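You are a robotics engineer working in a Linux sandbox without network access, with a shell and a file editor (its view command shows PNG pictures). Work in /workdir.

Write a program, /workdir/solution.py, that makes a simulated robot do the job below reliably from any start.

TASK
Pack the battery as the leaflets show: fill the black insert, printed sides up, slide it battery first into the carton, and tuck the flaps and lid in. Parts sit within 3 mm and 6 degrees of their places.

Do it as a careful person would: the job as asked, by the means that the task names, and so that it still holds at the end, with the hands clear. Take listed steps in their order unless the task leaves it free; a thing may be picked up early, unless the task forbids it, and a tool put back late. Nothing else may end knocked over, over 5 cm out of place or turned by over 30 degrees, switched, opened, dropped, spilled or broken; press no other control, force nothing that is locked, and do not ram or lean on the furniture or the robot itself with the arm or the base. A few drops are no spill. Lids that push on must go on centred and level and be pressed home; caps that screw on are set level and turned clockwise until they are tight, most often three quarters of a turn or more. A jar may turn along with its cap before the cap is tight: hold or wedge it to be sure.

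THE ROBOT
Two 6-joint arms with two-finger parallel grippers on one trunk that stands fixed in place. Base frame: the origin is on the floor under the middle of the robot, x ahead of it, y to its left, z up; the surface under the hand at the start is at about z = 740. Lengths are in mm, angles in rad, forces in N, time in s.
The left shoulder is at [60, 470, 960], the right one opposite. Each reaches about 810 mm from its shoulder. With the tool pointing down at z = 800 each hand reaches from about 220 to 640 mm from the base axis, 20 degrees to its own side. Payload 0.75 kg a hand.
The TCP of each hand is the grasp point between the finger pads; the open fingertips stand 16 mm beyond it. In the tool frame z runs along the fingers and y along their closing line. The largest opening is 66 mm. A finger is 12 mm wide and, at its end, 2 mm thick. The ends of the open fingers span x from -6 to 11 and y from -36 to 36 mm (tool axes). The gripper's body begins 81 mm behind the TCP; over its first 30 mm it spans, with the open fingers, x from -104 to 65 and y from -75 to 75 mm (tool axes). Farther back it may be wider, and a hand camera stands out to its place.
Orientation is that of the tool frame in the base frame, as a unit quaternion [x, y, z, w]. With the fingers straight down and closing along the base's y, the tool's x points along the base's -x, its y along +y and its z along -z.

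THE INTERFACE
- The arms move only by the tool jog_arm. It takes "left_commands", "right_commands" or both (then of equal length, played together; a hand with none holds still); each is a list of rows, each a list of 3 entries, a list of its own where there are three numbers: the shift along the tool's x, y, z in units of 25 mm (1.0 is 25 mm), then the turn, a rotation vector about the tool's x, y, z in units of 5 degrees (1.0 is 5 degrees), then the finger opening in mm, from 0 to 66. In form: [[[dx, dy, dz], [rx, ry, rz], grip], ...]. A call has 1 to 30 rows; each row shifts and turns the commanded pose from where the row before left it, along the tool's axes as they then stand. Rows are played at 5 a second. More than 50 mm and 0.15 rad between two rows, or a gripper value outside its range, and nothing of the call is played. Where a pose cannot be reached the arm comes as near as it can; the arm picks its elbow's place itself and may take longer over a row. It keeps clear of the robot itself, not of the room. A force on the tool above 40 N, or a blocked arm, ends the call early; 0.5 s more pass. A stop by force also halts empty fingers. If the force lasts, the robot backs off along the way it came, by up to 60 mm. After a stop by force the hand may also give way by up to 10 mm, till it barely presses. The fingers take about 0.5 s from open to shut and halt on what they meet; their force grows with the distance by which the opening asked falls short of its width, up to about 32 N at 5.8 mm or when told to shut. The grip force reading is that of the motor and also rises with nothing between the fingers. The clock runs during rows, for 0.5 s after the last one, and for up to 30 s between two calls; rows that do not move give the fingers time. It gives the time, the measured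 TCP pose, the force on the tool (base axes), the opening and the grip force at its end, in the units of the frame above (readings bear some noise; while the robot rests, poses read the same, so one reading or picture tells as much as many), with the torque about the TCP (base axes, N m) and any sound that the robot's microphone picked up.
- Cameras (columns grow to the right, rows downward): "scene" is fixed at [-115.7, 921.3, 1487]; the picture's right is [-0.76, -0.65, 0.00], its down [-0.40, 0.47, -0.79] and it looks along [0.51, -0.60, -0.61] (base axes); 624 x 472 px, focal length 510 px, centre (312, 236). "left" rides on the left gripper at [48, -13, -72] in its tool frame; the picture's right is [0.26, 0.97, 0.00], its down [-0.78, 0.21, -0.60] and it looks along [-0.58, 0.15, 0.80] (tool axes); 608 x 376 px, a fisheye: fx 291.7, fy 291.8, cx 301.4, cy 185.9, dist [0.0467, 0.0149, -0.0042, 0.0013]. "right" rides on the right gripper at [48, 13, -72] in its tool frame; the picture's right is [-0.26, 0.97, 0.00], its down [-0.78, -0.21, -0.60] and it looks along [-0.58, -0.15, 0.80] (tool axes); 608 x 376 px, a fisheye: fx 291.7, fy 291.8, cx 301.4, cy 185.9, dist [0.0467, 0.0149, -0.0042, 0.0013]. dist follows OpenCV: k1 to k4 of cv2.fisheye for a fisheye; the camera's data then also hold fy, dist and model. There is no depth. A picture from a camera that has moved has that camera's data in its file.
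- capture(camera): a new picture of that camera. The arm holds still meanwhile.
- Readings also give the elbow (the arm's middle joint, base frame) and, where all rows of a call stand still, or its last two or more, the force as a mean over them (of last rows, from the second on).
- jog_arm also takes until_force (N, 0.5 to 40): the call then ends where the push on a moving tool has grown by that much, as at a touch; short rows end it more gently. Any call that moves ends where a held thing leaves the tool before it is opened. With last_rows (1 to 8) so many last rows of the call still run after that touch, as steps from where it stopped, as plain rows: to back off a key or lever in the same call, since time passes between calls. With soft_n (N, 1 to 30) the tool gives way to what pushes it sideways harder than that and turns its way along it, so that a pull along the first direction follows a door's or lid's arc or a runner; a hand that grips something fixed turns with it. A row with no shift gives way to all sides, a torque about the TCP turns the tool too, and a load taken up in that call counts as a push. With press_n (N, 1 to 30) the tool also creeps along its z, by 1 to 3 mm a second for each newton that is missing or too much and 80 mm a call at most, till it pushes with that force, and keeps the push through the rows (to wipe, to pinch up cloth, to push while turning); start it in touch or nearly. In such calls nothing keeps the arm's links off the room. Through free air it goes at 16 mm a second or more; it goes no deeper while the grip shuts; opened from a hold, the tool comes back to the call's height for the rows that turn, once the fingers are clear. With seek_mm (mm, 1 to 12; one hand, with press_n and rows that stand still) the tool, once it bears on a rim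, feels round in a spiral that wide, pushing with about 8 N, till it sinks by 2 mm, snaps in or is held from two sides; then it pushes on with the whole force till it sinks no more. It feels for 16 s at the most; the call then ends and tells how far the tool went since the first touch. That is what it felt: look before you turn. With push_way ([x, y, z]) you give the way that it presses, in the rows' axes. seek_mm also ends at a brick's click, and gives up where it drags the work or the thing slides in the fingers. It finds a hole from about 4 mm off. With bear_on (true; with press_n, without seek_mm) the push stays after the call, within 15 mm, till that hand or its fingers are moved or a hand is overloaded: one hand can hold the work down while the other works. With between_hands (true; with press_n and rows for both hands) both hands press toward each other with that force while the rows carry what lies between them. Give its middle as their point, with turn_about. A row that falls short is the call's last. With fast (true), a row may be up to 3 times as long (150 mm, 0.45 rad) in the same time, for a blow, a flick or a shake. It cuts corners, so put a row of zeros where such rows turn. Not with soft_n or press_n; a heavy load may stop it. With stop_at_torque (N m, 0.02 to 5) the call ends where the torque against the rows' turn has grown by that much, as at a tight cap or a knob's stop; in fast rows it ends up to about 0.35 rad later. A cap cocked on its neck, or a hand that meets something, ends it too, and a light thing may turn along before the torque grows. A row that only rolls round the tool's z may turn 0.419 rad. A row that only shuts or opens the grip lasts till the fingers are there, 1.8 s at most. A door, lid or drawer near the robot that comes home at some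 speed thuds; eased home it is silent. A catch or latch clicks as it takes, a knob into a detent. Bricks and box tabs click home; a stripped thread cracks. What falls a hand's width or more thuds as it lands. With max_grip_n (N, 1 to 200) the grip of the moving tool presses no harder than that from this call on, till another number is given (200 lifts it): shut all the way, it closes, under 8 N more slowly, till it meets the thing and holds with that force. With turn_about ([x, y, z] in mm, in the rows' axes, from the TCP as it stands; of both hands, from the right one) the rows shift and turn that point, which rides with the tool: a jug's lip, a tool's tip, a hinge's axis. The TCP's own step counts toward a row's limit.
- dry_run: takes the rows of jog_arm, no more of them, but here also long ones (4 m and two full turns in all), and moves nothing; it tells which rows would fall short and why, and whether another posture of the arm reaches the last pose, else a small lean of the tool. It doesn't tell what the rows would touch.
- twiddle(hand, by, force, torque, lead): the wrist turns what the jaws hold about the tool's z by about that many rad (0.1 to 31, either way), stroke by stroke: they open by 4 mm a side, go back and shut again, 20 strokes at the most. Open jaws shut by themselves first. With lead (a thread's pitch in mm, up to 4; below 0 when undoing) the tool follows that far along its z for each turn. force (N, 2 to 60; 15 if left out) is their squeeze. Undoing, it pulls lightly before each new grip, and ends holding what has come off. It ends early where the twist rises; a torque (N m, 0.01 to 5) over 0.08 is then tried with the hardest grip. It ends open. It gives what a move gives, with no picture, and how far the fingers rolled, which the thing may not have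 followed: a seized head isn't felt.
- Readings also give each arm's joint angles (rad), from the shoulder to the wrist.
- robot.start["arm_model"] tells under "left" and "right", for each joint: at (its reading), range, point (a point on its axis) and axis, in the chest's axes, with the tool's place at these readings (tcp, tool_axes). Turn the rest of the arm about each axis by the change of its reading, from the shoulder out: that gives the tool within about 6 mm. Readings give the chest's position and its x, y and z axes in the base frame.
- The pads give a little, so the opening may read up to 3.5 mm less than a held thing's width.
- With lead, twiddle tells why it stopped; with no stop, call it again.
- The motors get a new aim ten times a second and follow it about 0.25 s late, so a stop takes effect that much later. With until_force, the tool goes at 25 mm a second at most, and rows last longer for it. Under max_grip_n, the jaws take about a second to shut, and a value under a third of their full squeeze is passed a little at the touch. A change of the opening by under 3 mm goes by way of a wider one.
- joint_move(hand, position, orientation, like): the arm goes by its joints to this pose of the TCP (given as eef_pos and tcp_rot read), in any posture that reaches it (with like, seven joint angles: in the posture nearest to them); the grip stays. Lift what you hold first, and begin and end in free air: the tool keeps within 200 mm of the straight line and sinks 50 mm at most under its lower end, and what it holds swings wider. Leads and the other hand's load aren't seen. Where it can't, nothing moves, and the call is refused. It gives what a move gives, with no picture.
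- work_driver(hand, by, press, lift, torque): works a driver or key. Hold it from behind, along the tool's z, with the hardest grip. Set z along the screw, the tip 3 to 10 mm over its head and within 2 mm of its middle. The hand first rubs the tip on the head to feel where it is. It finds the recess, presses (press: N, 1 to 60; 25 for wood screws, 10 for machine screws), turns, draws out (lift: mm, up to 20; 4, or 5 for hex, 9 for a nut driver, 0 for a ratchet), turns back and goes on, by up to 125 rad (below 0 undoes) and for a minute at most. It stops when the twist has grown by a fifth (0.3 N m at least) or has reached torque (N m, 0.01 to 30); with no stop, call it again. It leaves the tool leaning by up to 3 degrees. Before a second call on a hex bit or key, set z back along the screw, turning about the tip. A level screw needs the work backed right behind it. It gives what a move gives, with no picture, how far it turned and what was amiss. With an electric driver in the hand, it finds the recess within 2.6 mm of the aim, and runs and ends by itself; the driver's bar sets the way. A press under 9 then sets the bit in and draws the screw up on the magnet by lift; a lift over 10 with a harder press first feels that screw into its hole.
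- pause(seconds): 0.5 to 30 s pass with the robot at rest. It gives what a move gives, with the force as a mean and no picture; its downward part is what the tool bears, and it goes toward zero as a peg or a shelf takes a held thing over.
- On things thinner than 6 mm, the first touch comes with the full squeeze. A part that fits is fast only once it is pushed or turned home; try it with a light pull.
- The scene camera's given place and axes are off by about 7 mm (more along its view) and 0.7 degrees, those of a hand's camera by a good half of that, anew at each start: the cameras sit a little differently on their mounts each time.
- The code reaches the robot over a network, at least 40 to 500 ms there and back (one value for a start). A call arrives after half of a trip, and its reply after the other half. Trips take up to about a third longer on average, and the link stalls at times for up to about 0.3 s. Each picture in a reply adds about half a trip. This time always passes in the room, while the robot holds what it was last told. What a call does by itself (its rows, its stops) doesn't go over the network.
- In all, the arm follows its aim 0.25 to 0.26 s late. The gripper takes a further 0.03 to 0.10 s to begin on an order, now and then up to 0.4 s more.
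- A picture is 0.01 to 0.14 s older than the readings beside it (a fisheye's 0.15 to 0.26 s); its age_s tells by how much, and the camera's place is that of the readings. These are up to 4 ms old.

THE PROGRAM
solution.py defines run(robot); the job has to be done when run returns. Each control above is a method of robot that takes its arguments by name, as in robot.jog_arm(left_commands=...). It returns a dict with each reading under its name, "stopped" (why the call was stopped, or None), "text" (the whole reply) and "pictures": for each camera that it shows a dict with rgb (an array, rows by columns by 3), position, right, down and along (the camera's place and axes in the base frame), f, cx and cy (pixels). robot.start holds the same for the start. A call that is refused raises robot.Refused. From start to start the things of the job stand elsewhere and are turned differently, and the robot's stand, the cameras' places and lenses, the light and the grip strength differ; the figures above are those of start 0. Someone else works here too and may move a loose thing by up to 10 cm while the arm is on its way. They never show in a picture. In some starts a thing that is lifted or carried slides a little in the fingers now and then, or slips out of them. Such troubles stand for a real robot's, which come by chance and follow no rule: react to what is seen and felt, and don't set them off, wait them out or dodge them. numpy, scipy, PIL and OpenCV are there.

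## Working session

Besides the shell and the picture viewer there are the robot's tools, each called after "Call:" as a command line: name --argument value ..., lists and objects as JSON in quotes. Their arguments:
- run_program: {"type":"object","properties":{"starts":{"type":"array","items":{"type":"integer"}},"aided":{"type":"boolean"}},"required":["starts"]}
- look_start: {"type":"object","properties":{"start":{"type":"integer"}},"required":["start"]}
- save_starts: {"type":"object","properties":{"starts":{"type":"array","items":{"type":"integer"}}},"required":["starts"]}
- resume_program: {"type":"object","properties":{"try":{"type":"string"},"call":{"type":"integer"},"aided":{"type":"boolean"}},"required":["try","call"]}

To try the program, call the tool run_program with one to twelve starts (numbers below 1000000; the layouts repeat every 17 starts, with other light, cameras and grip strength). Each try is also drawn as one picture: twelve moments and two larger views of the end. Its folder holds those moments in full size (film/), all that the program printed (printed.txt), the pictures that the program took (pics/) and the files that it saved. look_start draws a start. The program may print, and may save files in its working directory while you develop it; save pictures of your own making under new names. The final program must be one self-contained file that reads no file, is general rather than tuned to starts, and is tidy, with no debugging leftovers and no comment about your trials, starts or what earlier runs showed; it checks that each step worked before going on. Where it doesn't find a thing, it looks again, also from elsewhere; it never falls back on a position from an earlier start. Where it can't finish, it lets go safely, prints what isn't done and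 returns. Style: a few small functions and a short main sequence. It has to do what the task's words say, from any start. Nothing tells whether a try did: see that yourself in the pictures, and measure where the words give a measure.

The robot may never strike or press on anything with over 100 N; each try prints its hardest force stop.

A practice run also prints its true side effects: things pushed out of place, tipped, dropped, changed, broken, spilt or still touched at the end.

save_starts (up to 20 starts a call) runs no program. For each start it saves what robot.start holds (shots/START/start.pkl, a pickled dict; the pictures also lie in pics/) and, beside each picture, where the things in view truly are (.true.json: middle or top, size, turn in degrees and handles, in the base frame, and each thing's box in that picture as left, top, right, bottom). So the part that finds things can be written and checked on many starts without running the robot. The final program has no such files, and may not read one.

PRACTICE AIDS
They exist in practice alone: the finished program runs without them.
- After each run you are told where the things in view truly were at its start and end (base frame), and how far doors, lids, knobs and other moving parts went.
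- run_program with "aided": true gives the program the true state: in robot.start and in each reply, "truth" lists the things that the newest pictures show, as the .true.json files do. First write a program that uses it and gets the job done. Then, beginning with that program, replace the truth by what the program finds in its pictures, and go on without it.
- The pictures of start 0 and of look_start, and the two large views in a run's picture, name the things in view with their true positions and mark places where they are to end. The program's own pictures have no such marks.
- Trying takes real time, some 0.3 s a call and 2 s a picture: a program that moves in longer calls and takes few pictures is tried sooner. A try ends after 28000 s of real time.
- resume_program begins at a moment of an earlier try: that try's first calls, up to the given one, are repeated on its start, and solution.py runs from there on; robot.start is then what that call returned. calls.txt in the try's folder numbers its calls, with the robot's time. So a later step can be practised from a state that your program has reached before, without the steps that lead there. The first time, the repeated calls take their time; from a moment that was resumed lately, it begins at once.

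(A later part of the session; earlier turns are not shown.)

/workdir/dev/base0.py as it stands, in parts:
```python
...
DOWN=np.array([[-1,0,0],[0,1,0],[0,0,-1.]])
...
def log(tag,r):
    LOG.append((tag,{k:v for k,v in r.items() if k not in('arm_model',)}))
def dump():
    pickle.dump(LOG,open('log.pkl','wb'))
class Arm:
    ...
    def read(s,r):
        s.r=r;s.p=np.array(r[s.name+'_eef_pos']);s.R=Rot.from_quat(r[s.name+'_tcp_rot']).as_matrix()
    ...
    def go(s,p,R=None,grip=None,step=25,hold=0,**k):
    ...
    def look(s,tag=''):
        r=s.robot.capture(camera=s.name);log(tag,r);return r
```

View /workdir/v/a.png

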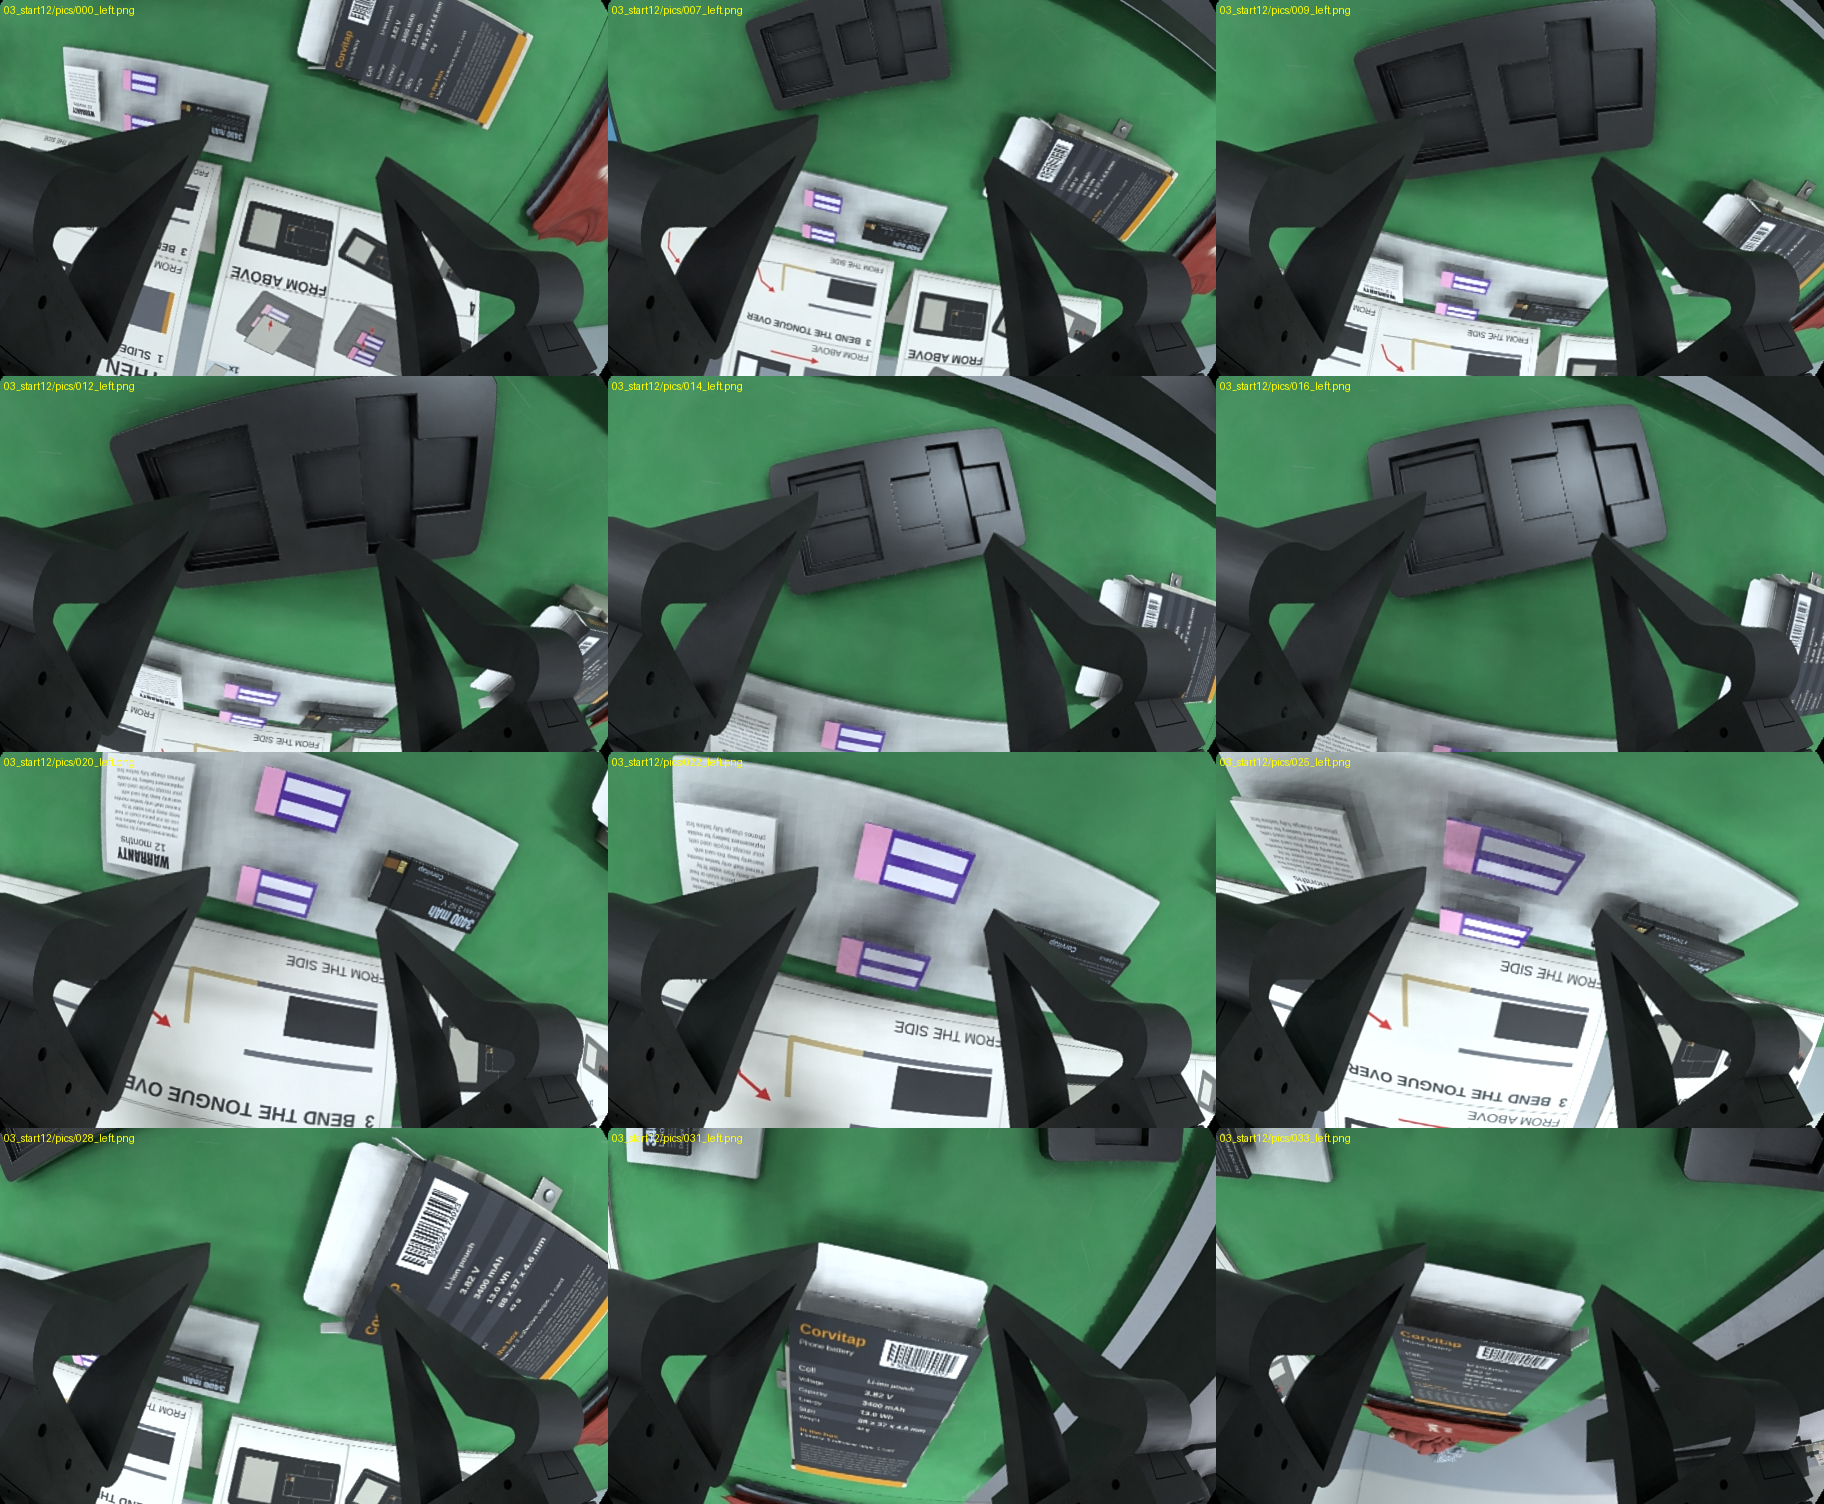

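```bash
cd /workdir; cat > tools.py <<'E'
import numpy as np, cv2, pickle, json
from PIL import Image
from scipy.spatial.transform import Rotation as Rot
np.set_printoptions(precision=2,suppress=True,linewidth=200)
def rz(d): return Rot.from_euler('z',d,degrees=True).as_matrix()
def rx(d): return Rot.from_euler('x',d,degrees=True).as_matrix()
def ry(d): return Rot.from_euler('y',d,degrees=True).as_matrix()
def load(f):
    p=json.load(open(f.replace('.png','.json')));p={k:(np.array(v) if isinstance(v,list) else v) for k,v in p.items()};p['rgb']=np.array(Image.open(f).convert('RGB'));return p
def camR(p): 
    u,_,vt=np.linalg.svd(np.array([p['right'],p['down'],p['along']]).T);return u@vt
def projc(p,X):
    X=np.asarray(X,float)
    if 'dist' not in p: return np.stack([p['cx']+p['f']*X[...,0]/X[...,2],p['cy']+p['f']*X[...,1]/X[...,2]],-1)
    r=np.hypot(X[...,0],X[...,1])+1e-9;t=np.arctan2(r,X[...,2]);k=p['dist'];td=t*(1+k[0]*t**2+k[1]*t**4+k[2]*t**6+k[3]*t**8)
    return np.stack([p['cx']+p['f']*td*X[...,0]/r,p['cy']+p['fy']*td*X[...,1]/r],-1)
def proj(p,X): return projc(p,(np.asarray(X,float)-p['position'])@camR(p))
def rayc(p,uv):
    uv=np.asarray(uv,float);x=(uv[...,0]-p['cx'])/p['f'];y=(uv[...,1]-p['cy'])/p.get('fy',p['f'])
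    if 'dist' not in p:
        d=np.stack([x,y,np.ones_like(x)],-1);return d/np.linalg.norm(d,axis=-1,keepdims=True)
    td=np.hypot(x,y)+1e-12;t=td.copy();k=p['dist']
    for _ in range(12): t=td/(1+k[0]*t**2+k[1]*t**4+k[2]*t**6+k[3]*t**8)
    return np.stack([np.sin(t)*x/td,np.sin(t)*y/td,np.cos(t)],-1)
def onplane(p,uv,z):
    d=rayc(p,uv)@camR(p).T;return p['position']+d*((z-p['position'][2])/d[...,2])[...,None]
def zoom(im,box,s,gamma=1,grid=0):
    x0,y0,x1,y1=box;c=im[y0:y1,x0:x1]
    c=(255*(c/255.)**gamma).astype(np.uint8)
    c=cv2.resize(c,None,fx=s,fy=s,interpolation=cv2.INTER_CUBIC)
    if grid:
        for x in range(-(-x0//grid)*grid,x1,grid):
            X=int((x-x0+.5)*s);cv2.line(c,(X,0),(X,8),(255,255,0));cv2.putText(c,str(x),(X+2,18),0,.4,(255,255,0))
        for y in range(-(-y0//grid)*grid,y1,grid):
            Y=int((y-y0+.5)*s);cv2.line(c,(0,Y),(8,Y),(255,255,0));cv2.putText(c,str(y),(10,Y+4),0,.4,(255,255,0))
    return c
def save(im,f='v/a.png'): Image.fromarray(im).save(f)
E
python3 -c "
from tools import *
a=zoom(load('runs/003_start12/pics/016_left.png')['rgb'],(140,20,470,230),4,.7,20)
b=zoom(load('runs/003_start12/pics/009_left.png')['rgb'],(130,0,460,190),4,.6,20)
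save(np.vstack([a,b]))
"
```

```text
(no output)
```

View /workdir/v/a.png

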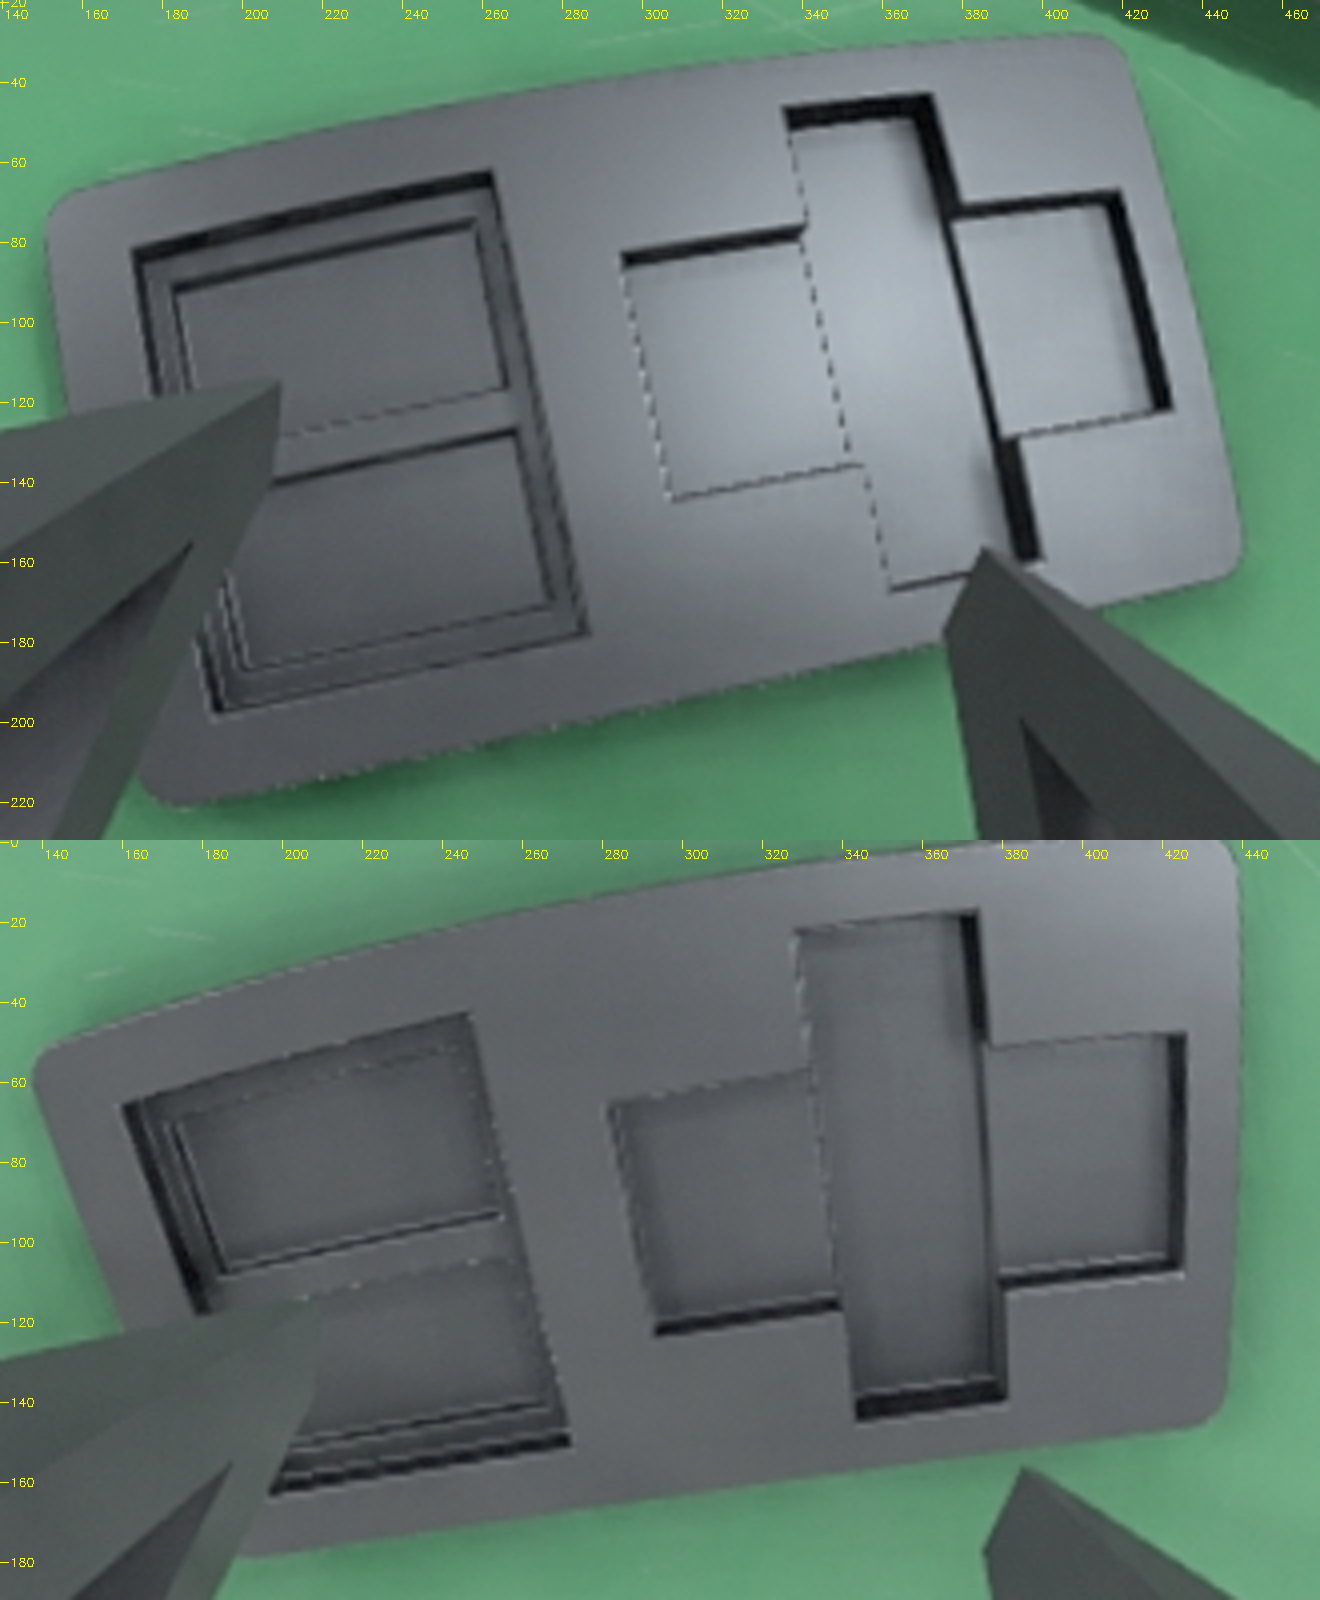

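```bash
cd /workdir; cat > dev/kin.py <<'E'
def _R(axis,a):
    c,s=np.cos(a),np.sin(a)
    return np.array({'x':[[1,0,0],[0,c,-s],[0,s,c]],'y':[[c,0,s],[0,1,0],[-s,0,c]],'z':[[c,-s,0],[s,c,0],[0,0,1]]}[axis])
SH={'left':np.array([60,470,960.]),'right':np.array([60,-470,960.])}
TOOL=np.array([[0,0,1],[0,1,0],[-1,0,0.]])
UP=np.array([59.55,0,300]);FORE=300.;HAND=199.8
def fk(h,q,frames=False):
    A=_R('z',q[0]);B=A@_R('y',q[1]);e=SH[h]+B@UP;C=B@_R('y',q[2]-np.pi/2);w=e+C[:,0]*FORE
    D=C@_R('x',q[3]);E=D@_R('y',q[4]);F=E@_R('x',q[5])
    p=w+F[:,0]*HAND
    if frames: return p,F@TOOL,np.array([SH[h],SH[h],e,w,w,w]),np.array([A[:,2],B[:,1],C[:,1],D[:,0],E[:,1],F[:,0]])
    return p,F@TOOL
def ik(h,p,R):
    w=p-R[:,2]*HAND-SH[h];a=np.arctan2(w[1],w[0]);r=np.hypot(w[0],w[1]);d=np.linalg.norm(w);u=np.linalg.norm(UP)
    if d>=u+FORE: return None
    el=np.arctan2(w[2],r)+np.arccos((u*u+d*d-FORE**2)/(2*u*d))
    q1=np.arctan2(UP[2],UP[0])-el
    f=np.arctan2(w[2]-u*np.sin(el),r-u*np.cos(el));q2=np.pi/2-q1-f
    C=_R('z',a)@_R('y',-f);M=C.T@R@TOOL.T
    q4=np.arccos(np.clip(M[0,0],-1,1));q3=np.arctan2(M[1,0],-M[2,0]);q5=np.arctan2(M[0,1],M[0,2])
    return np.array([a,q1,q2,q3,q4,q5])
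E
python3 - <<'E'
exec(open('dev/base0.py').read());exec(open('dev/kin.py').read())
np.set_printoptions(precision=4)
for s in range(3):
    st=pickle.load(open(f'shots/{s}/start.pkl','rb'))
    for h in SH:
        print(ik(h,np.array(st[h+'_eef_pos']),Rot.from_quat(st[h+'_tcp_rot']).as_matrix()),st[h+'_joint angles'])
import json
for s in range(17):
    th={}
    for c in ['scene','left','right']:
        for t in json.load(open(f'shots/{s}/pics/000_{c}.true.json'))['things']: th[(t['name'],tuple(t['centre']))]=t
    rest=[t for t in th.values() if t['name']=='parts rest'][0]
    A=rz(rest['yaw']);c=np.array(rest['centre'])
    o={'bat':(-90,0),'sN':(10,-30),'sF':(10,30),'book':(100,0)}
    out=[]
    for k,v in o.items():
        p=c+A@[*v,0];out.append('%s %d/%d'%(k,*[np.linalg.norm((p-SH[h])[:2]) for h in SH]))
    i=[t for t in th.values() if t['name']=='pocket insert'][0]
    for k,x in(('Ibat',-38),('Ibook',52)):
        p=np.array(i['centre'])+rz(i['yaw'])@[x,0,0];out.append('%s %d/%d'%(k,*[np.linalg.norm((p-SH[h])[:2]) for h in SH]))
    p=c+A@[10,30,0]
    lf=[round(((np.array(t['centre'])-p)@rz(t['yaw']))[1]-96.5) for t in th.values() if t['name']=='leaflet' and abs(t['centre'][1]-p[1])<260]
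    print(s,out,i['yaw'],'leaflet gap',lf)
E
cat > dev/e2.py <<'E'
def run(robot):
    rng=np.random.default_rng(1)
    A={h:Arm(robot,h) for h in SH}
    ins=[t for t in robot.start['truth'] if t['name']=='pocket insert'][0]
    c=np.array(ins['centre'])
    park={'left':[330,430,1000],'right':[330,-430,1000]}
    for h,o in(('left','right'),('right','left')):
        A[o].go(park[o],DOWN);a=A[h]
        if np.linalg.norm((c-SH[h])[:2])>600: continue
        a.go(c+[0,0,150],DOWN)
        for g in (50,35,20,0,66):
            r=a.go(a.cp,grip=g,hold=4);log('m',dict(r,h=h,cp=a.cp,cR=a.cR));a.look('grip')
        n=0
        while n<18:
            R=rz(rng.uniform(-130,130))@ry(rng.uniform(-5,35))@rx(rng.uniform(-12,12))@DOWN
            p=c+R@[0,0,-rng.uniform(90,150)]+R@[10,0,0]+rng.uniform(-15,15,3)
            q=ik(h,p,R)
            if q is None or abs(q[5])>2.9 or q[2]<.35 or q[4]>2.1 or q[4]<.3 or abs(q[3])>1: continue
            q0=ik(h,a.cp,a.cR)
            if abs(q0[5]-q[5])>2.6 or (p+R@[0,0,-100])[0]<230: continue
            n+=1
            r=a.go(p,R,hold=2);log('m',dict(r,h=h,cp=a.cp,cR=a.cR));a.look('pose')
        a.go(c+[0,0,150],DOWN)
        q0=ik(h,c+[20,0,80.],DOWN);q=q0.copy()
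        for k in range(60):
            q=q0+rng.uniform(-1,1,6)*(.04 if k<20 else .015)*np.array([1,1,1,1.5,1.5,1.5])
            r=a.go(*fk(h,q),hold=k%2*2);log('f',dict(r,h=h,cp=a.cp,cR=a.cR))
        a.go(c+[0,0,200],DOWN)
    dump()
E
cat dev/base0.py dev/kin.py dev/e2.py > solution.py
```

```text
[-0.4954  0.0233  1.5237  0.0003  1.6151 -0.4934] [0.496, 0.023, 0.0, 1.525, 0.0, 1.614, 0.492]
[0.994  0.6968 0.7879 0.0007 1.6813 0.9861] [0.993, 0.696, 0.0, 0.787, 0.002, 1.681, 0.984]
[-0.8982  0.2562  1.2892 -0.0013  1.6202 -0.8943] [0.899, 0.257, 0.0, 1.29, 0.002, 1.62, 0.894]
[0.7448 0.2772 1.4545 0.0005 1.4311 0.7407] [0.745, 0.278, 0.0, 1.454, 0.002, 1.431, 0.738]
[-0.924   0.3904  1.0816  0.0009  1.6939 -0.9219] [0.923, 0.389, 0.0, 1.082, 0.0, 1.693, 0.92]
[ 0.5775  0.273   1.3989 -0.0003  1.4913  0.5755] [0.578, 0.272, 0.0, 1.4, 0.0, 1.491, 0.574]
0 ['bat 398/843', 'sN 442/744', 'sF 484/781', 'book 530/693', 'Ibat 441/597', 'Ibook 363/680'] 93.0 leaflet gap [111]
1 ['bat 588/674', 'sN 646/580', 'sF 683/624', 'book 737/544', 'Ibat 490/607', 'Ibook 558/522'] -99.0 leaflet gap [64]
2 ['bat 582/695', 'sN 630/597', 'sF 671/636', 'book 718/551', 'Ibat 627/470', 'Ibook 555/550'] 83.0 leaflet gap []
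3 ['bat 537/615', 'sN 617/524', 'sF 640/570', 'book 712/495', 'Ibat 421/601', 'Ibook 499/514'] -95.0 leaflet gap [134]
4 ['bat 474/775', 'sN 515/673', 'sF 559/706', 'book 601/616', 'Ibat 268/771', 'Ibook 329/682'] -99.0 leaflet gap [100]
5 ['bat 484/835', 'sN 512/734', 'sF 560/767', 'book 593/677', 'Ibat 413/692', 'Ibook 472/604'] -102.0 leaflet gap []
6 ['bat 520/669', 'sN 583/571', 'sF 617/610', 'book 676/526', 'Ibat 327/711', 'Ibook 410/633'] -78.0 leaflet gap [65]
7 ['bat 500/736', 'sN 551/637', 'sF 591/674', 'book 641/587', 'Ibat 292/743', 'Ibook 344/653'] -111.0 leaflet gap [77]
8 ['bat 490/741', 'sN 546/644', 'sF 584/685', 'book 638/601', 'Ibat 357/716', 'Ibook 430/633'] -88.0 leaflet gap []
9 ['bat 540/664', 'sN 591/563', 'sF 631/596', 'book 680/507', 'Ibat 527/491', 'Ibook 603/402'] -103.0 leaflet gap [97]
10 ['bat 521/884', 'sN 515/779', 'sF 572/800', 'book 577/705', 'Ibat 364/747', 'Ibook 439/672'] -79.0 leaflet gap [108]
11 ['bat 583/827', 'sN 604/727', 'sF 655/762', 'book 681/674', 'Ibat 660/494', 'Ibook 583/563'] 91.0 leaflet gap []
12 ['bat 519/839', 'sN 545/738', 'sF 594/773', 'book 624/683', 'Ibat 378/674', 'Ibook 467/613'] -65.0 leaflet gap [45]
13 ['bat 490/695', 'sN 533/591', 'sF 576/616', 'book 619/523', 'Ibat 381/612', 'Ibook 470/537'] -74.0 leaflet gap [126]
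14 ['bat 478/787', 'sN 520/687', 'sF 563/723', 'book 607/635', 'Ibat 543/542', 'Ibook 468/621'] 90.0 leaflet gap [77]
15 ['bat 553/800', 'sN 597/706', 'sF 640/749', 'book 684/668', 'Ibat 523/574', 'Ibook 468/661'] 75.0 leaflet gap [63]
16 ['bat 467/867', 'sN 499/768', 'sF 546/806', 'book 582/719', 'Ibat 367/671', 'Ibook 454/601'] -71.0 leaflet gap [68]
```

Call:
run_program --starts '[12,1,14]' --aided true

```text
start 12: the program ran to its end; ended at 147 s after 112 calls; force stops 0; side effects: none; picture: runs/004_start12/film.png
truly, at the start (base frame, mm): pocket insert middle [301.0, 131.0, 747.0], turned -65.0 degrees; replacement battery middle [520.0, 231.0, 762.0], turned -92.0 degrees; warranty booklet middle [515.0, 41.0, 761.0], turned -92.0 degrees; adhesive strip pack middle [488.0, 132.0, 761.0], turned -92.0 degrees; adhesive strip pack middle [548.0, 130.0, 761.0], turned -92.0 degrees; open battery carton middle [370.0, 440.0, 780.0], turned 180.0 degrees; dust flap middle [426.0, 332.0, 781.0], turned to 105.0 degrees (shut 0.0, open 150.0); carton lid middle [370.0, 331.0, 769.0], turned to 100.0 degrees (shut 0.0, open 175.0); tuck tongue middle [370.0, 316.0, 768.0], turned to 80.0 degrees (shut -20.0, open 90.0); dust flap middle [314.0, 332.0, 781.0], turned to 105.0 degrees (shut 0.0, open 150.0); parts rest middle [518.0, 141.0, 750.0], turned -92.0 degrees; leaflet middle [689.0, 35.0, 873.0], turned -90.0 degrees; leaflet middle [712.0, 483.0, 873.0], turned -94.0 degrees; white cell nest middle [525.0, -338.0, 746.0], turned -90.0 degrees
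truly, at the end (base frame, mm): pocket insert middle [301.0, 131.0, 747.0], turned -65.0 degrees; replacement battery middle [520.0, 231.0, 762.0], turned -92.0 degrees; warranty booklet middle [515.0, 41.0, 761.0], turned -92.0 degrees; adhesive strip pack middle [488.0, 132.0, 761.0], turned -92.0 degrees; adhesive strip pack middle [548.0, 130.0, 761.0], turned -92.0 degrees; open battery carton middle [370.0, 440.0, 780.0], turned 180.0 degrees; parts rest middle [518.0, 141.0, 750.0], turned -92.0 degrees; blue cell nest middle [525.0, -423.0, 746.0], turned -90.0 degrees; yellow cell nest middle [525.0, -508.0, 746.0], turned -90.0 degrees; white cell nest middle [525.0, -338.0, 746.0], turned -90.0 degrees; leaflet middle [689.0, 35.0, 873.0], turned -90.0 degrees; tuck tongue middle [370.0, 316.0, 768.0], turned to 80.0 degrees (shut -20.0, open 90.0); dust flap middle [426.0, 332.0, 781.0], turned to 105.0 degrees (shut 0.0, open 150.0); carton lid middle [370.0, 331.0, 769.0], turned to 100.0 degrees (shut 0.0, open 175.0); dust flap middle [314.0, 332.0, 781.0], turned to 105.0 degrees (shut 0.0, open 150.0); short sample battery middle [675.0, -425.0, 762.0], turned 0.0 degrees
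truly, parts that move: dust flap turns from 0 (shut) to 150 (open) degrees: 105 at the start, 105 to 105 on the way, 105 at the end; carton lid turns from 0 (shut) to 175 (open) degrees: 100 at the start, 100 to 100 on the way, 100 at the end; tuck tongue turns from -20 (shut) to 90 (open) degrees: 80 at the start, 80 to 80 on the way, 80 at the end; dust flap turns from 0 (shut) to 150 (open) degrees: 105 at the start, 105 to 105 on the way, 105 at the end; dust flap turns from 0 (shut) to 150 (open) degrees: 105 at the start, 105 to 105 on the way, 105 at the end
.17 821.49] err [-14.28 -13.47  20.21] [   3.39   -0.36 -136.83] F [0.8, -0.1, 2.4] w 65.7 None [] t 124.9
left go [318.05 135.65 826.53] err [-16.55 -17.75  14.67] [   3.31    0.23 -136.46] F [-0.3, -1.0, -0.5] w 65.7 None [] t 126.1
left go [325.84 129.7  831.97] err [-32.54  -8.9   12.13] [   3.56    1.05 -136.36] F [-1.7, 4.4, -3.5] w 65.7 None [] t 127.0
left go [325.51 129.79 830.49] err [-32.51 -10.09  15.11] [   3.3    -0.16 -136.37] F [-4.4, 7.2, -0.6] w 65.7 None [] t 128.3
left go [319.22 138.1  821.53] err [-16.32 -20.    18.47] [   3.04    0.27 -136.44] F [-5.4, 8.4, 1.6] w 65.7 None [] t 129.1
left go [322.34 127.64 825.73] err [-27.74  -7.44  11.77] [   3.6     0.24 -136.15] F [5.5, -10.4, -4.1] w 65.7 None [] t 130.4
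left go [323.38 127.67 833.07] err [-32.88  -3.67   7.13] [   3.11    1.77 -135.96] F [-1.2, 1.0, -5.8] w 65.7 None [] t 131.3
left go [320.2  131.48 823.54] err [-24.4  -11.08  17.06] [   3.14   -0.11 -137.03] F [-5.9, 8.8, 2.0] w 65.7 None [] t 132.6
left go [313.34 128.94 825.78] err [-13.04  -5.54  13.32] [   3.34    0.25 -136.44] F [5.9, -9.7, -2.8] w 65.7 None [] t 133.4
left go [316.95 131.37 819.1 ] err [-16.95  -9.37  18.8 ] [   3.52   -0.06 -136.24] F [-4.7, 6.2, 1.8] w 65.7 None [] t 134.7
left go [317.06 127.24 825.06] err [-19.06  -3.94  12.84] [   3.35    0.68 -135.89] F [2.9, -5.3, -3.1] w 65.7 None [] t 135.5
left go [315.75 126.08 829.74] err [-19.65  -1.88  11.36] [   3.34    0.39 -136.52] F [2.3, -6.5, -4.1] w 65.7 None [] t 136.8
left go [315.28 136.72 821.  ] err [ -9.98 -19.22  20.6 ] [   3.62   -0.68 -136.82] F [-0.9, 2.8, 3.5] w 65.7 None [] t 137.6
left go [323.38 137.93 829.04] err [-23.18 -23.03  16.96] [   3.6     0.03 -136.26] F [-4.8, 9.4, 0.9] w 65.7 None [] t 138.8
left go [324.49 134.43 833.07] err [-26.59 -17.83  15.33] [   3.34    0.29 -136.27] F [-2.7, 7.0, -0.9] w 65.7 None [] t 139.9
left go [325.37 123.57 834.9 ] err [-37.27  -6.27  12.5 ] [   3.78    0.35 -136.44] F [6.1, -9.8, -2.7] w 65.7 None [] t 141.2
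left go [323.72 127.96 827.63] err [-31.72 -12.26  18.47] [   3.31   -0.06 -136.19] F [2.2, -6.0, 0.4] w 65.7 None [] t 142.0
left go [316.39 138.33 818.96] err [-12.29 -21.23  17.84] [   3.03    0.27 -136.82] F [-5.6, 9.1, 1.0] w 65.7 None [] t 143.2
left go [301. 131. 947.] err [ 2.8 -0.2  7.2] [   3.08    1.47 -136.18] F [-1.0, -0.3, -5.6] w 65.7 None [] t 145.1
left go [ 330.  430. 1000.] err [  61.3 -414.5   -0.8] [   3.38   -1.32 -136.13] F [-2.6, 3.1, 1.8] w 65.7 None [] t 147.3

start 1: the program ran to its end; ended at 302 s after 222 calls; force stops 0; side effects: none; picture: runs/004_start1/film.png
truly, at the start (base frame, mm): pocket insert middle [335.0, 31.0, 747.0], turned -99.0 degrees; replacement battery middle [479.0, 58.0, 762.0], turned -88.0 degrees; warranty booklet middle [487.0, -132.0, 761.0], turned -88.0 degrees; adhesive strip pack middle [453.0, -43.0, 761.0], turned -88.0 degrees; open battery carton middle [370.0, 340.0, 780.0], turned 180.0 degrees; tuck tongue middle [370.0, 216.0, 768.0], turned to 80.0 degrees (shut -20.0, open 90.0); carton lid middle [370.0, 231.0, 769.0], turned to 100.0 degrees (shut 0.0, open 175.0); dust flap middle [426.0, 232.0, 781.0], turned to 105.0 degrees (shut 0.0, open 150.0); parts rest middle [483.0, -32.0, 750.0], turned -88.0 degrees; leaflet middle [675.0, -81.0, 873.0], turned -88.0 degrees; white cell nest middle [525.0, -438.0, 746.0], turned -90.0 degrees; blue cell nest middle [525.0, -523.0, 746.0], turned -90.0 degrees
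truly, at the end (base frame, mm): pocket insert middle [335.0, 31.0, 747.0], turned -99.0 degrees; replacement battery middle [479.0, 58.0, 762.0], turned -88.0 degrees; warranty booklet middle [487.0, -132.0, 761.0], turned -88.0 degrees; adhesive strip pack middle [453.0, -43.0, 761.0], turned -88.0 degrees; adhesive strip pack middle [513.0, -41.0, 761.0], turned -88.0 degrees; open battery carton middle [370.0, 340.0, 780.0], turned 180.0 degrees; parts rest middle [483.0, -32.0, 750.0], turned -88.0 degrees; tuck tongue middle [370.0, 216.0, 768.0], turned to 80.0 degrees (shut -20.0, open 90.0); dust flap middle [314.0, 232.0, 781.0], turned to 105.0 degrees (shut 0.0, open 150.0); carton lid middle [370.0, 231.0, 769.0], turned to 100.0 degrees (shut 0.0, open 175.0); leaflet middle [675.0, -81.0, 873.0], turned -88.0 degrees; dust flap middle [426.0, 232.0, 781.0], turned to 105.0 degrees (shut 0.0, open 150.0)
truly, parts that move: tuck tongue turns from -20 (shut) to 90 (open) degrees: 80 at the start, 80 to 80 on the way, 80 at the end; carton lid turns from 0 (shut) to 175 (open) degrees: 100 at the start, 100 to 100 on the way, 100 at the end; dust flap turns from 0 (shut) to 150 (open) degrees: 105 at the start, 105 to 105 on the way, 105 at the end; dust flap turns from 0 (shut) to 150 (open) degrees: 105 at the start, 105 to 105 on the way, 105 at the end; dust flap turns from 0 (shut) to 150 (open) degrees: 105 at the start, 105 to 105 on the way, 105 at the end
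68  23.82 830.81] err [ -2.98  -1.32 -13.91] [-1.44  0.78 -0.09] F [-2.7, -2.7, -3.0] w 66.0 None [] t 280.2
right go [362.24  24.99 832.71] err [ -1.74  -1.69 -13.21] [-1.48  0.79 -0.03] F [-1.9, -1.2, -4.4] w 66.0 None [] t 281.4
right go [350.46  31.19 821.62] err [ 5.84 -3.99 -0.72] [-0.53 -0.01 -0.95] F [-10.2, -15.6, -0.6] w 66.0 None [] t 282.3
right go [359.41  29.5  829.49] err [ -0.61  -0.4  -10.79] [-1.06  0.4  -0.19] F [10.7, 21.5, -3.8] w 66.0 None [] t 283.5
right go [356.71  33.4  832.57] err [  2.49  -5.3  -12.87] [-1.37  0.74 -0.54] F [-2.2, -5.2, -3.4] w 66.0 None [] t 284.3
right go [341.69  30.81 822.43] err [ 2.21 -1.81 -5.43] [-0.8   0.08 -0.36] F [-1.2, -3.6, -1.6] w 66.0 None [] t 285.6
right go [353.61  39.34 830.8 ] err [-2.41  0.36 -4.7 ] [-0.87  0.43  0.06] F [-8.7, -12.0, -1.3] w 66.0 None [] t 286.5
right go [348.96  29.41 821.69] err [1.64 1.89 1.51] [ 0.01 -0.21 -0.23] F [3.9, 7.4, 2.0] w 66.0 None [] t 287.7
right go [355.34  37.7  824.67] err [-1.04 -0.5  -1.97] [-0.49  0.42 -0.72] F [-7.2, -11.3, -0.5] w 66.0 None [] t 288.5
right go [360.43  24.47 822.16] err [-0.53  2.83 -1.36] [ 0.33 -0.14  0.27] F [4.9, 8.7, 0.4] w 66.0 None [] t 289.8
right go [346.77  38.16 825.42] err [ 2.93 -0.86 -6.02] [-0.72 -0.01 -0.66] F [8.8, 15.6, -1.5] w 66.0 None [] t 290.6
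right go [359.32  30.1  827.69] err [-1.72  0.1  -5.89] [-0.83  0.22 -0.48] F [-5.7, -9.2, -2.2] w 66.0 None [] t 291.8
right go [353.56  37.44 832.63] err [ 2.84 -2.54 -6.53] [-0.67  0.8  -0.92] F [-5.7, -10.9, -2.0] w 66.0 None [] t 292.8
right go [362.83  30.75 832.04] err [ 0.17  1.35 -5.94] [-0.45  0.27  0.36] F [6.4, 12.7, -0.7] w 66.0 None [] t 294.0
right go [355.    34.59 827.41] err [ 5.7  -2.99 -8.91] [-0.83 -0.18 -0.58] F [10.5, 16.5, -1.6] w 66.0 None [] t 294.9
right go [358.84  28.22 830.86] err [-1.74  0.38 -5.46] [-0.81  0.45  0.39] F [-7.7, -11.9, -0.8] w 66.0 None [] t 296.1
right go [349.62  30.6  820.96] err [ 5.58  0.   -0.36] [-0.02 -0.23 -1.1 ] F [4.3, 8.5, 0.3] w 66.0 None [] t 296.9
right go [359.21  20.22 817.15] err [-0.11  2.48 -0.25] [0.08 0.09 0.17] F [-10.8, -16.0, 1.6] w 66.0 None [] t 298.2
right go [353.82  26.86 815.61] err [ 6.08 -0.66 -0.71] [ 0.01 -0.09 -1.09] F [4.5, 5.2, 1.4] w 66.0 None [] t 299.0
right go [364.51  25.91 832.07] err [ -2.21  -1.01 -10.57] [-1.27  0.81  0.22] F [-3.6, -6.5, -3.3] w 66.0 None [] t 300.2
right go [335.  31. 947.] err [ 4.5 -1.1  1.6] [-0.23 -0.34 -0.46] F [-7.7, -14.7, -2.1] w 66.0 None [] t 301.9

start 14: the program ran to its end; ended at 409 s after 223 calls; force stops 0; side effects: none; picture: runs/004_start14/film.png
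truly, at the start (base frame, mm): pocket insert middle [332.0, 37.0, 747.0], turned 90.0 degrees; replacement battery middle [459.0, 208.0, 762.0], turned -88.0 degrees; warranty booklet middle [467.0, 19.0, 761.0], turned -88.0 degrees; adhesive strip pack middle [433.0, 107.0, 761.0], turned -88.0 degrees; adhesive strip pack middle [493.0, 110.0, 761.0], turned -88.0 degrees; open battery carton middle [320.0, 440.0, 780.0], turned 180.0 degrees; dust flap middle [376.0, 332.0, 781.0], turned to 105.0 degrees (shut 0.0, open 150.0); carton lid middle [320.0, 331.0, 769.0], turned to 100.0 degrees (shut 0.0, open 175.0); tuck tongue middle [320.0, 316.0, 768.0], turned to 80.0 degrees (shut -20.0, open 90.0); white cell nest middle [475.0, -338.0, 746.0], turned -90.0 degrees; parts rest middle [463.0, 118.0, 750.0], turned -88.0 degrees; leaflet middle [666.0, 482.0, 873.0], turned -97.0 degrees; blue cell nest middle [475.0, -423.0, 746.0], turned -90.0 degrees; leaflet middle [676.0, 15.0, 873.0], turned -85.0 degrees; slim sample battery middle [625.0, -347.0, 762.0], turned 0.0 degrees; short sample battery middle [625.0, -425.0, 762.0], turned 0.0 degrees
truly, at the end (base frame, mm): pocket insert middle [332.0, 37.0, 747.0], turned 90.0 degrees; replacement battery middle [459.0, 208.0, 762.0], turned -88.0 degrees; warranty booklet middle [467.0, 19.0, 761.0], turned -88.0 degrees; adhesive strip pack middle [433.0, 107.0, 761.0], turned -88.0 degrees; adhesive strip pack middle [493.0, 110.0, 761.0], turned -88.0 degrees; open battery carton middle [320.0, 440.0, 780.0], turned 180.0 degrees; parts rest middle [463.0, 118.0, 750.0], turned -88.0 degrees; leaflet middle [676.0, 15.0, 873.0], turned -85.0 degrees; tuck tongue middle [320.0, 316.0, 768.0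], turned to 80.0 degrees (shut -20.0, open 90.0); dust flap middle [376.0, 332.0, 781.0], turned to 105.0 degrees (shut 0.0, open 150.0); carton lid middle [320.0, 331.0, 769.0], turned to 100.0 degrees (shut 0.0, open 175.0); white cell nest middle [475.0, -338.0, 746.0], turned -90.0 degrees
truly, parts that move: dust flap turns from 0 (shut) to 150 (open) degrees: 105 at the start, 105 to 105 on the way, 105 at the end; carton lid turns from 0 (shut) to 175 (open) degrees: 100 at the start, 100 to 100 on the way, 100 at the end; tuck tongue turns from -20 (shut) to 90 (open) degrees: 80 at the start, 80 to 80 on the way, 80 at the end; dust flap turns from 0 (shut) to 150 (open) degrees: 105 at the start, 105 to 105 on the way, 105 at the end; dust flap turns from 0 (shut) to 150 (open) degrees: 105 at the start, 105 to 105 on the way, 105 at the end
30.85] err [ -1.32  -1.09 -13.15] [-0.75  0.09 -0.67] F [12.8, 21.9, -2.6] w 65.8 None [] t 378.6
right go [359.36  31.08 832.75] err [ -0.46  -1.58 -11.35] [-0.8   0.22 -0.45] F [7.1, 13.0, -2.5] w 65.8 None [] t 380.3
right go [347.41  37.11 821.58] err [ 1.59 -1.61 -0.18] [-0.18 -0.34 -0.95] F [-11.8, -20.5, 1.2] w 65.8 None [] t 381.5
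right go [356.5   35.6  829.52] err [ -0.2   -1.3  -11.12] [-0.83  0.16 -0.9 ] F [7.9, 15.0, -2.1] w 65.8 None [] t 383.1
right go [353.65  39.37 832.6 ] err [  0.85  -2.87 -11.7 ] [-0.69  0.63 -0.4 ] F [5.1, 7.9, -3.0] w 65.8 None [] t 384.3
right go [338.68  36.78 822.41] err [ 3.12 -0.78 -7.21] [-0.2  -0.48 -0.16] F [8.8, 13.8, -0.6] w 65.8 None [] t 385.9
right go [350.46  45.25 830.81] err [ -2.26  -3.15 -10.41] [-1.1   0.41 -0.19] F [-5.7, -9.7, -2.7] w 65.8 None [] t 387.1
right go [345.96  35.37 821.66] err [ 2.14  0.63 -4.16] [ 0.36 -0.44 -0.36] F [6.4, 12.4, 0.7] w 65.8 None [] t 388.8
right go [352.22  43.63 824.64] err [ 0.28 -2.73 -4.64] [-0.61  0.07 -0.84] F [-9.6, -16.4, -0.1] w 65.8 None [] t 390.1
right go [357.52  30.46 822.12] err [ 0.98  0.14 -0.72] [-0.01 -0.13  0.04] F [-11.4, -18.4, 1.3] w 65.8 None [] t 391.7
right go [343.67  44.15 825.41] err [ 3.13 -0.05 -4.11] [-0.14 -0.01 -0.79] F [6.0, 10.1, 0.3] w 65.8 None [] t 393.1
right go [356.34  36.09 827.69] err [ 0.86 -0.49 -6.59] [-0.25  0.1  -0.74] F [0.2, 1.6, -1.1] w 65.8 None [] t 394.9
right go [350.41  43.35 832.65] err [  1.09  -2.85 -10.25] [-0.9   0.45 -0.91] F [3.3, 5.8, -2.5] w 65.8 None [] t 396.2
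right go [359.85  36.78 832.06] err [ -0.15  -1.38 -12.16] [-0.68 -0.08  0.13] F [8.8, 13.2, -2.5] w 65.8 None [] t 397.9
right go [351.98  40.64 827.42] err [ 4.02 -3.74 -7.32] [-0.83  0.04 -0.82] F [0.3, 0.1, -1.6] w 65.8 None [] t 399.1
right go [355.88  34.21 830.88] err [ 0.02 -1.61 -7.88] [-0.69  0.21  0.26] F [-7.6, -11.9, -1.9] w 65.8 None [] t 400.7
right go [346.65  36.65 820.94] err [ 4.75 -0.25 -1.34] [ 0.1  -0.45 -1.23] F [5.1, 10.9, 1.5] w 65.8 None [] t 402.0
right go [356.38  26.28 817.09] err [ 0.42  0.12 -0.49] [-0.03 -0.24  0.06] F [-12.3, -19.3, 0.0] w 65.8 None [] t 403.6
right go [350.91  32.92 815.55] err [ 5.19 -0.82  0.85] [ 0.13 -0.42 -1.31] F [0.1, 0.4, 1.7] w 65.8 None [] t 404.9
right go [361.58  31.92 832.09] err [ -2.38  -2.72 -13.99] [-1.16  0.58 -0.21] F [-3.7, -5.9, -3.4] w 65.8 None [] t 406.5
right go [332.  37. 947.] err [  2.8  -9.4 -27.5] [-2.98  2.29 -1.38] F [-13.9, -28.1, -18.4] w 65.8 None [] t 408.6
```

```bash
cd /workdir; python3 - <<'E'
exec(open('dev/base0.py').read());exec(open('dev/kin.py').read())
for s in (12,1,14):
    L=pickle.load(open(f'runs/004_start{s}/log.pkl','rb'))
    n=0
    for tag,r in L:
        if tag in 'mf':
            h=r['h'];R=Rot.from_quat(r[h+'_tcp_rot']).as_matrix()
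            e=np.degrees(Rot.from_matrix(R@r['cR'].T).magnitude())
            extra=[l for l in r['text'].split('\n') if not l.startswith(('left_','right_','chest','time')) and 'allow a turn' not in l]
            if (e>4 or extra) and n<3: print(s,h,r['time'],e,r['cp'],r[h+'_eef_pos'],r[h+'_joint angles'],ik(h,r['cp'],r['cR']),r['stopped'],extra);n+=1
E
tail -2 runs/004_start14/printed.txt
```

```text
12 left 53.6 39.9434011247379 [296.38 194.42 855.94] [294.5, 169.6, 857.0] [0.876, 0.082, 0.0, 2.318, 0.241, 0.255, -3.054] [-0.64  0.11  2.29 -0.82  0.57 -1.84] None ['left hand out of reach, approached as far as the arm can: row 22 (row 22: joint 6 at its end (1 is at the shoulder); short by 5.0 mm and 0.105 rad)']
12 left 54.7 66.50649425934373 [309.83 110.33 851.16] [294.3, 167.8, 858.3] [0.876, 0.089, 0.0, 2.288, 0.22, 0.311, -3.058] [-0.93  0.51  1.56 -0.08  1.19 -2.4 ] None ['left hand out of reach, approached as far as the arm can: row 1 (row 1: joint 6 at its end (1 is at the shoulder); short by 6.0 mm and 0.052 rad)']
12 left 55.8 174.34905361297976 [340.64 108.99 866.  ] [296.0, 167.9, 859.1] [0.878, 0.089, 0.0, 2.285, 0.187, 0.314, -3.061] [-0.88  0.77  1.1  -0.07  1.69 -0.32] None ['left hand out of reach, approached as far as the arm can: row 1 (row 1: joint 6 at its end (1 is at the shoulder); short by 3.0 mm and 0.052 rad)']
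1 left 46.0 33.29519793375458 [330.38  94.42 855.94] [327.1, 71.9, 854.7] [0.949, 0.337, 0.0, 1.936, 0.201, 0.382, -3.047] [-0.8   0.34  1.92 -0.66  0.6  -2.16] None ['left hand out of reach, approached as far as the arm can: row 23 (row 23: joint 6 at its end (1 is at the shoulder); short by 4.0 mm and 0.087 rad)']
1 left 47.0 60.42426511250012 [343.83  10.33 851.16] [328.3, 69.0, 858.8] [0.948, 0.346, 0.0, 1.888, 0.183, 0.457, -3.056] [-0.99  0.88  0.88 -0.08  1.5  -2.48] None ['left hand out of reach, approached as far as the arm can: row 1 (row 1: joint 6 at its end (1 is at the shoulder); short by 7.0 mm and 0.052 rad)']
1 left 48.2 66.53915302429377 [375.49  77.04 863.29] [325.9, 77.4, 851.2] [0.956, 0.323, 0.0, 1.984, 0.145, 0.311, -3.061] [-0.71  0.58  1.46 -0.54  1.09 -1.68] None ['left hand out of reach, approached as far as the arm can: row 2 (row 2: joint 6 at its end (1 is at the shoulder); short by 13.0 mm and 0.105 rad)']
14 left 64.0 33.05505776867307 [327.38 100.42 855.94] [325.1, 79.2, 851.2] [0.944, 0.328, 0.0, 1.962, 0.197, 0.37, -3.056] [-0.79  0.33  1.95 -0.67  0.59 -2.14] None ['left hand out of reach, approached as far as the arm can: row 23 (row 23: joint 6 at its end (1 is at the shoulder); short by 4.0 mm and 0.087 rad)']
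14 left 66.0 60.57315979160308 [340.83  16.33 851.16] [325.1, 76.9, 856.1] [0.944, 0.332, 0.0, 1.923, 0.185, 0.44, -3.06] [-0.99  0.84  0.95 -0.08  1.47 -2.48] None ['left hand out of reach, approached as far as the arm can: row 1 (row 1: joint 6 at its end (1 is at the shoulder); short by 6.0 mm and 0.052 rad)']
14 left 68.0 174.39923569996444 [361.82  22.16 879.33] [328.2, 79.7, 855.9] [0.944, 0.332, 0.0, 1.922, 0.138, 0.443, -3.06] [-0.91  1.05  0.47 -0.19  1.87 -0.24] None ['left hand out of reach, approached as far as the arm can: row 1 (row 1: joint 6 at its end (1 is at the shoulder); short by 2.0 mm and 0.052 rad)']
right go [361.58  31.92 832.09] err [ -2.38  -2.72 -13.99] [-1.16  0.58 -0.21] F [-3.7, -5.9, -3.4] w 65.8 None [] t 406.5
right go [332.  37. 947.] err [  2.8  -9.4 -27.5] [-2.98  2.29 -1.38] F [-13.9, -28.1, -18.4] w 65.8 None [] t 408.6
```

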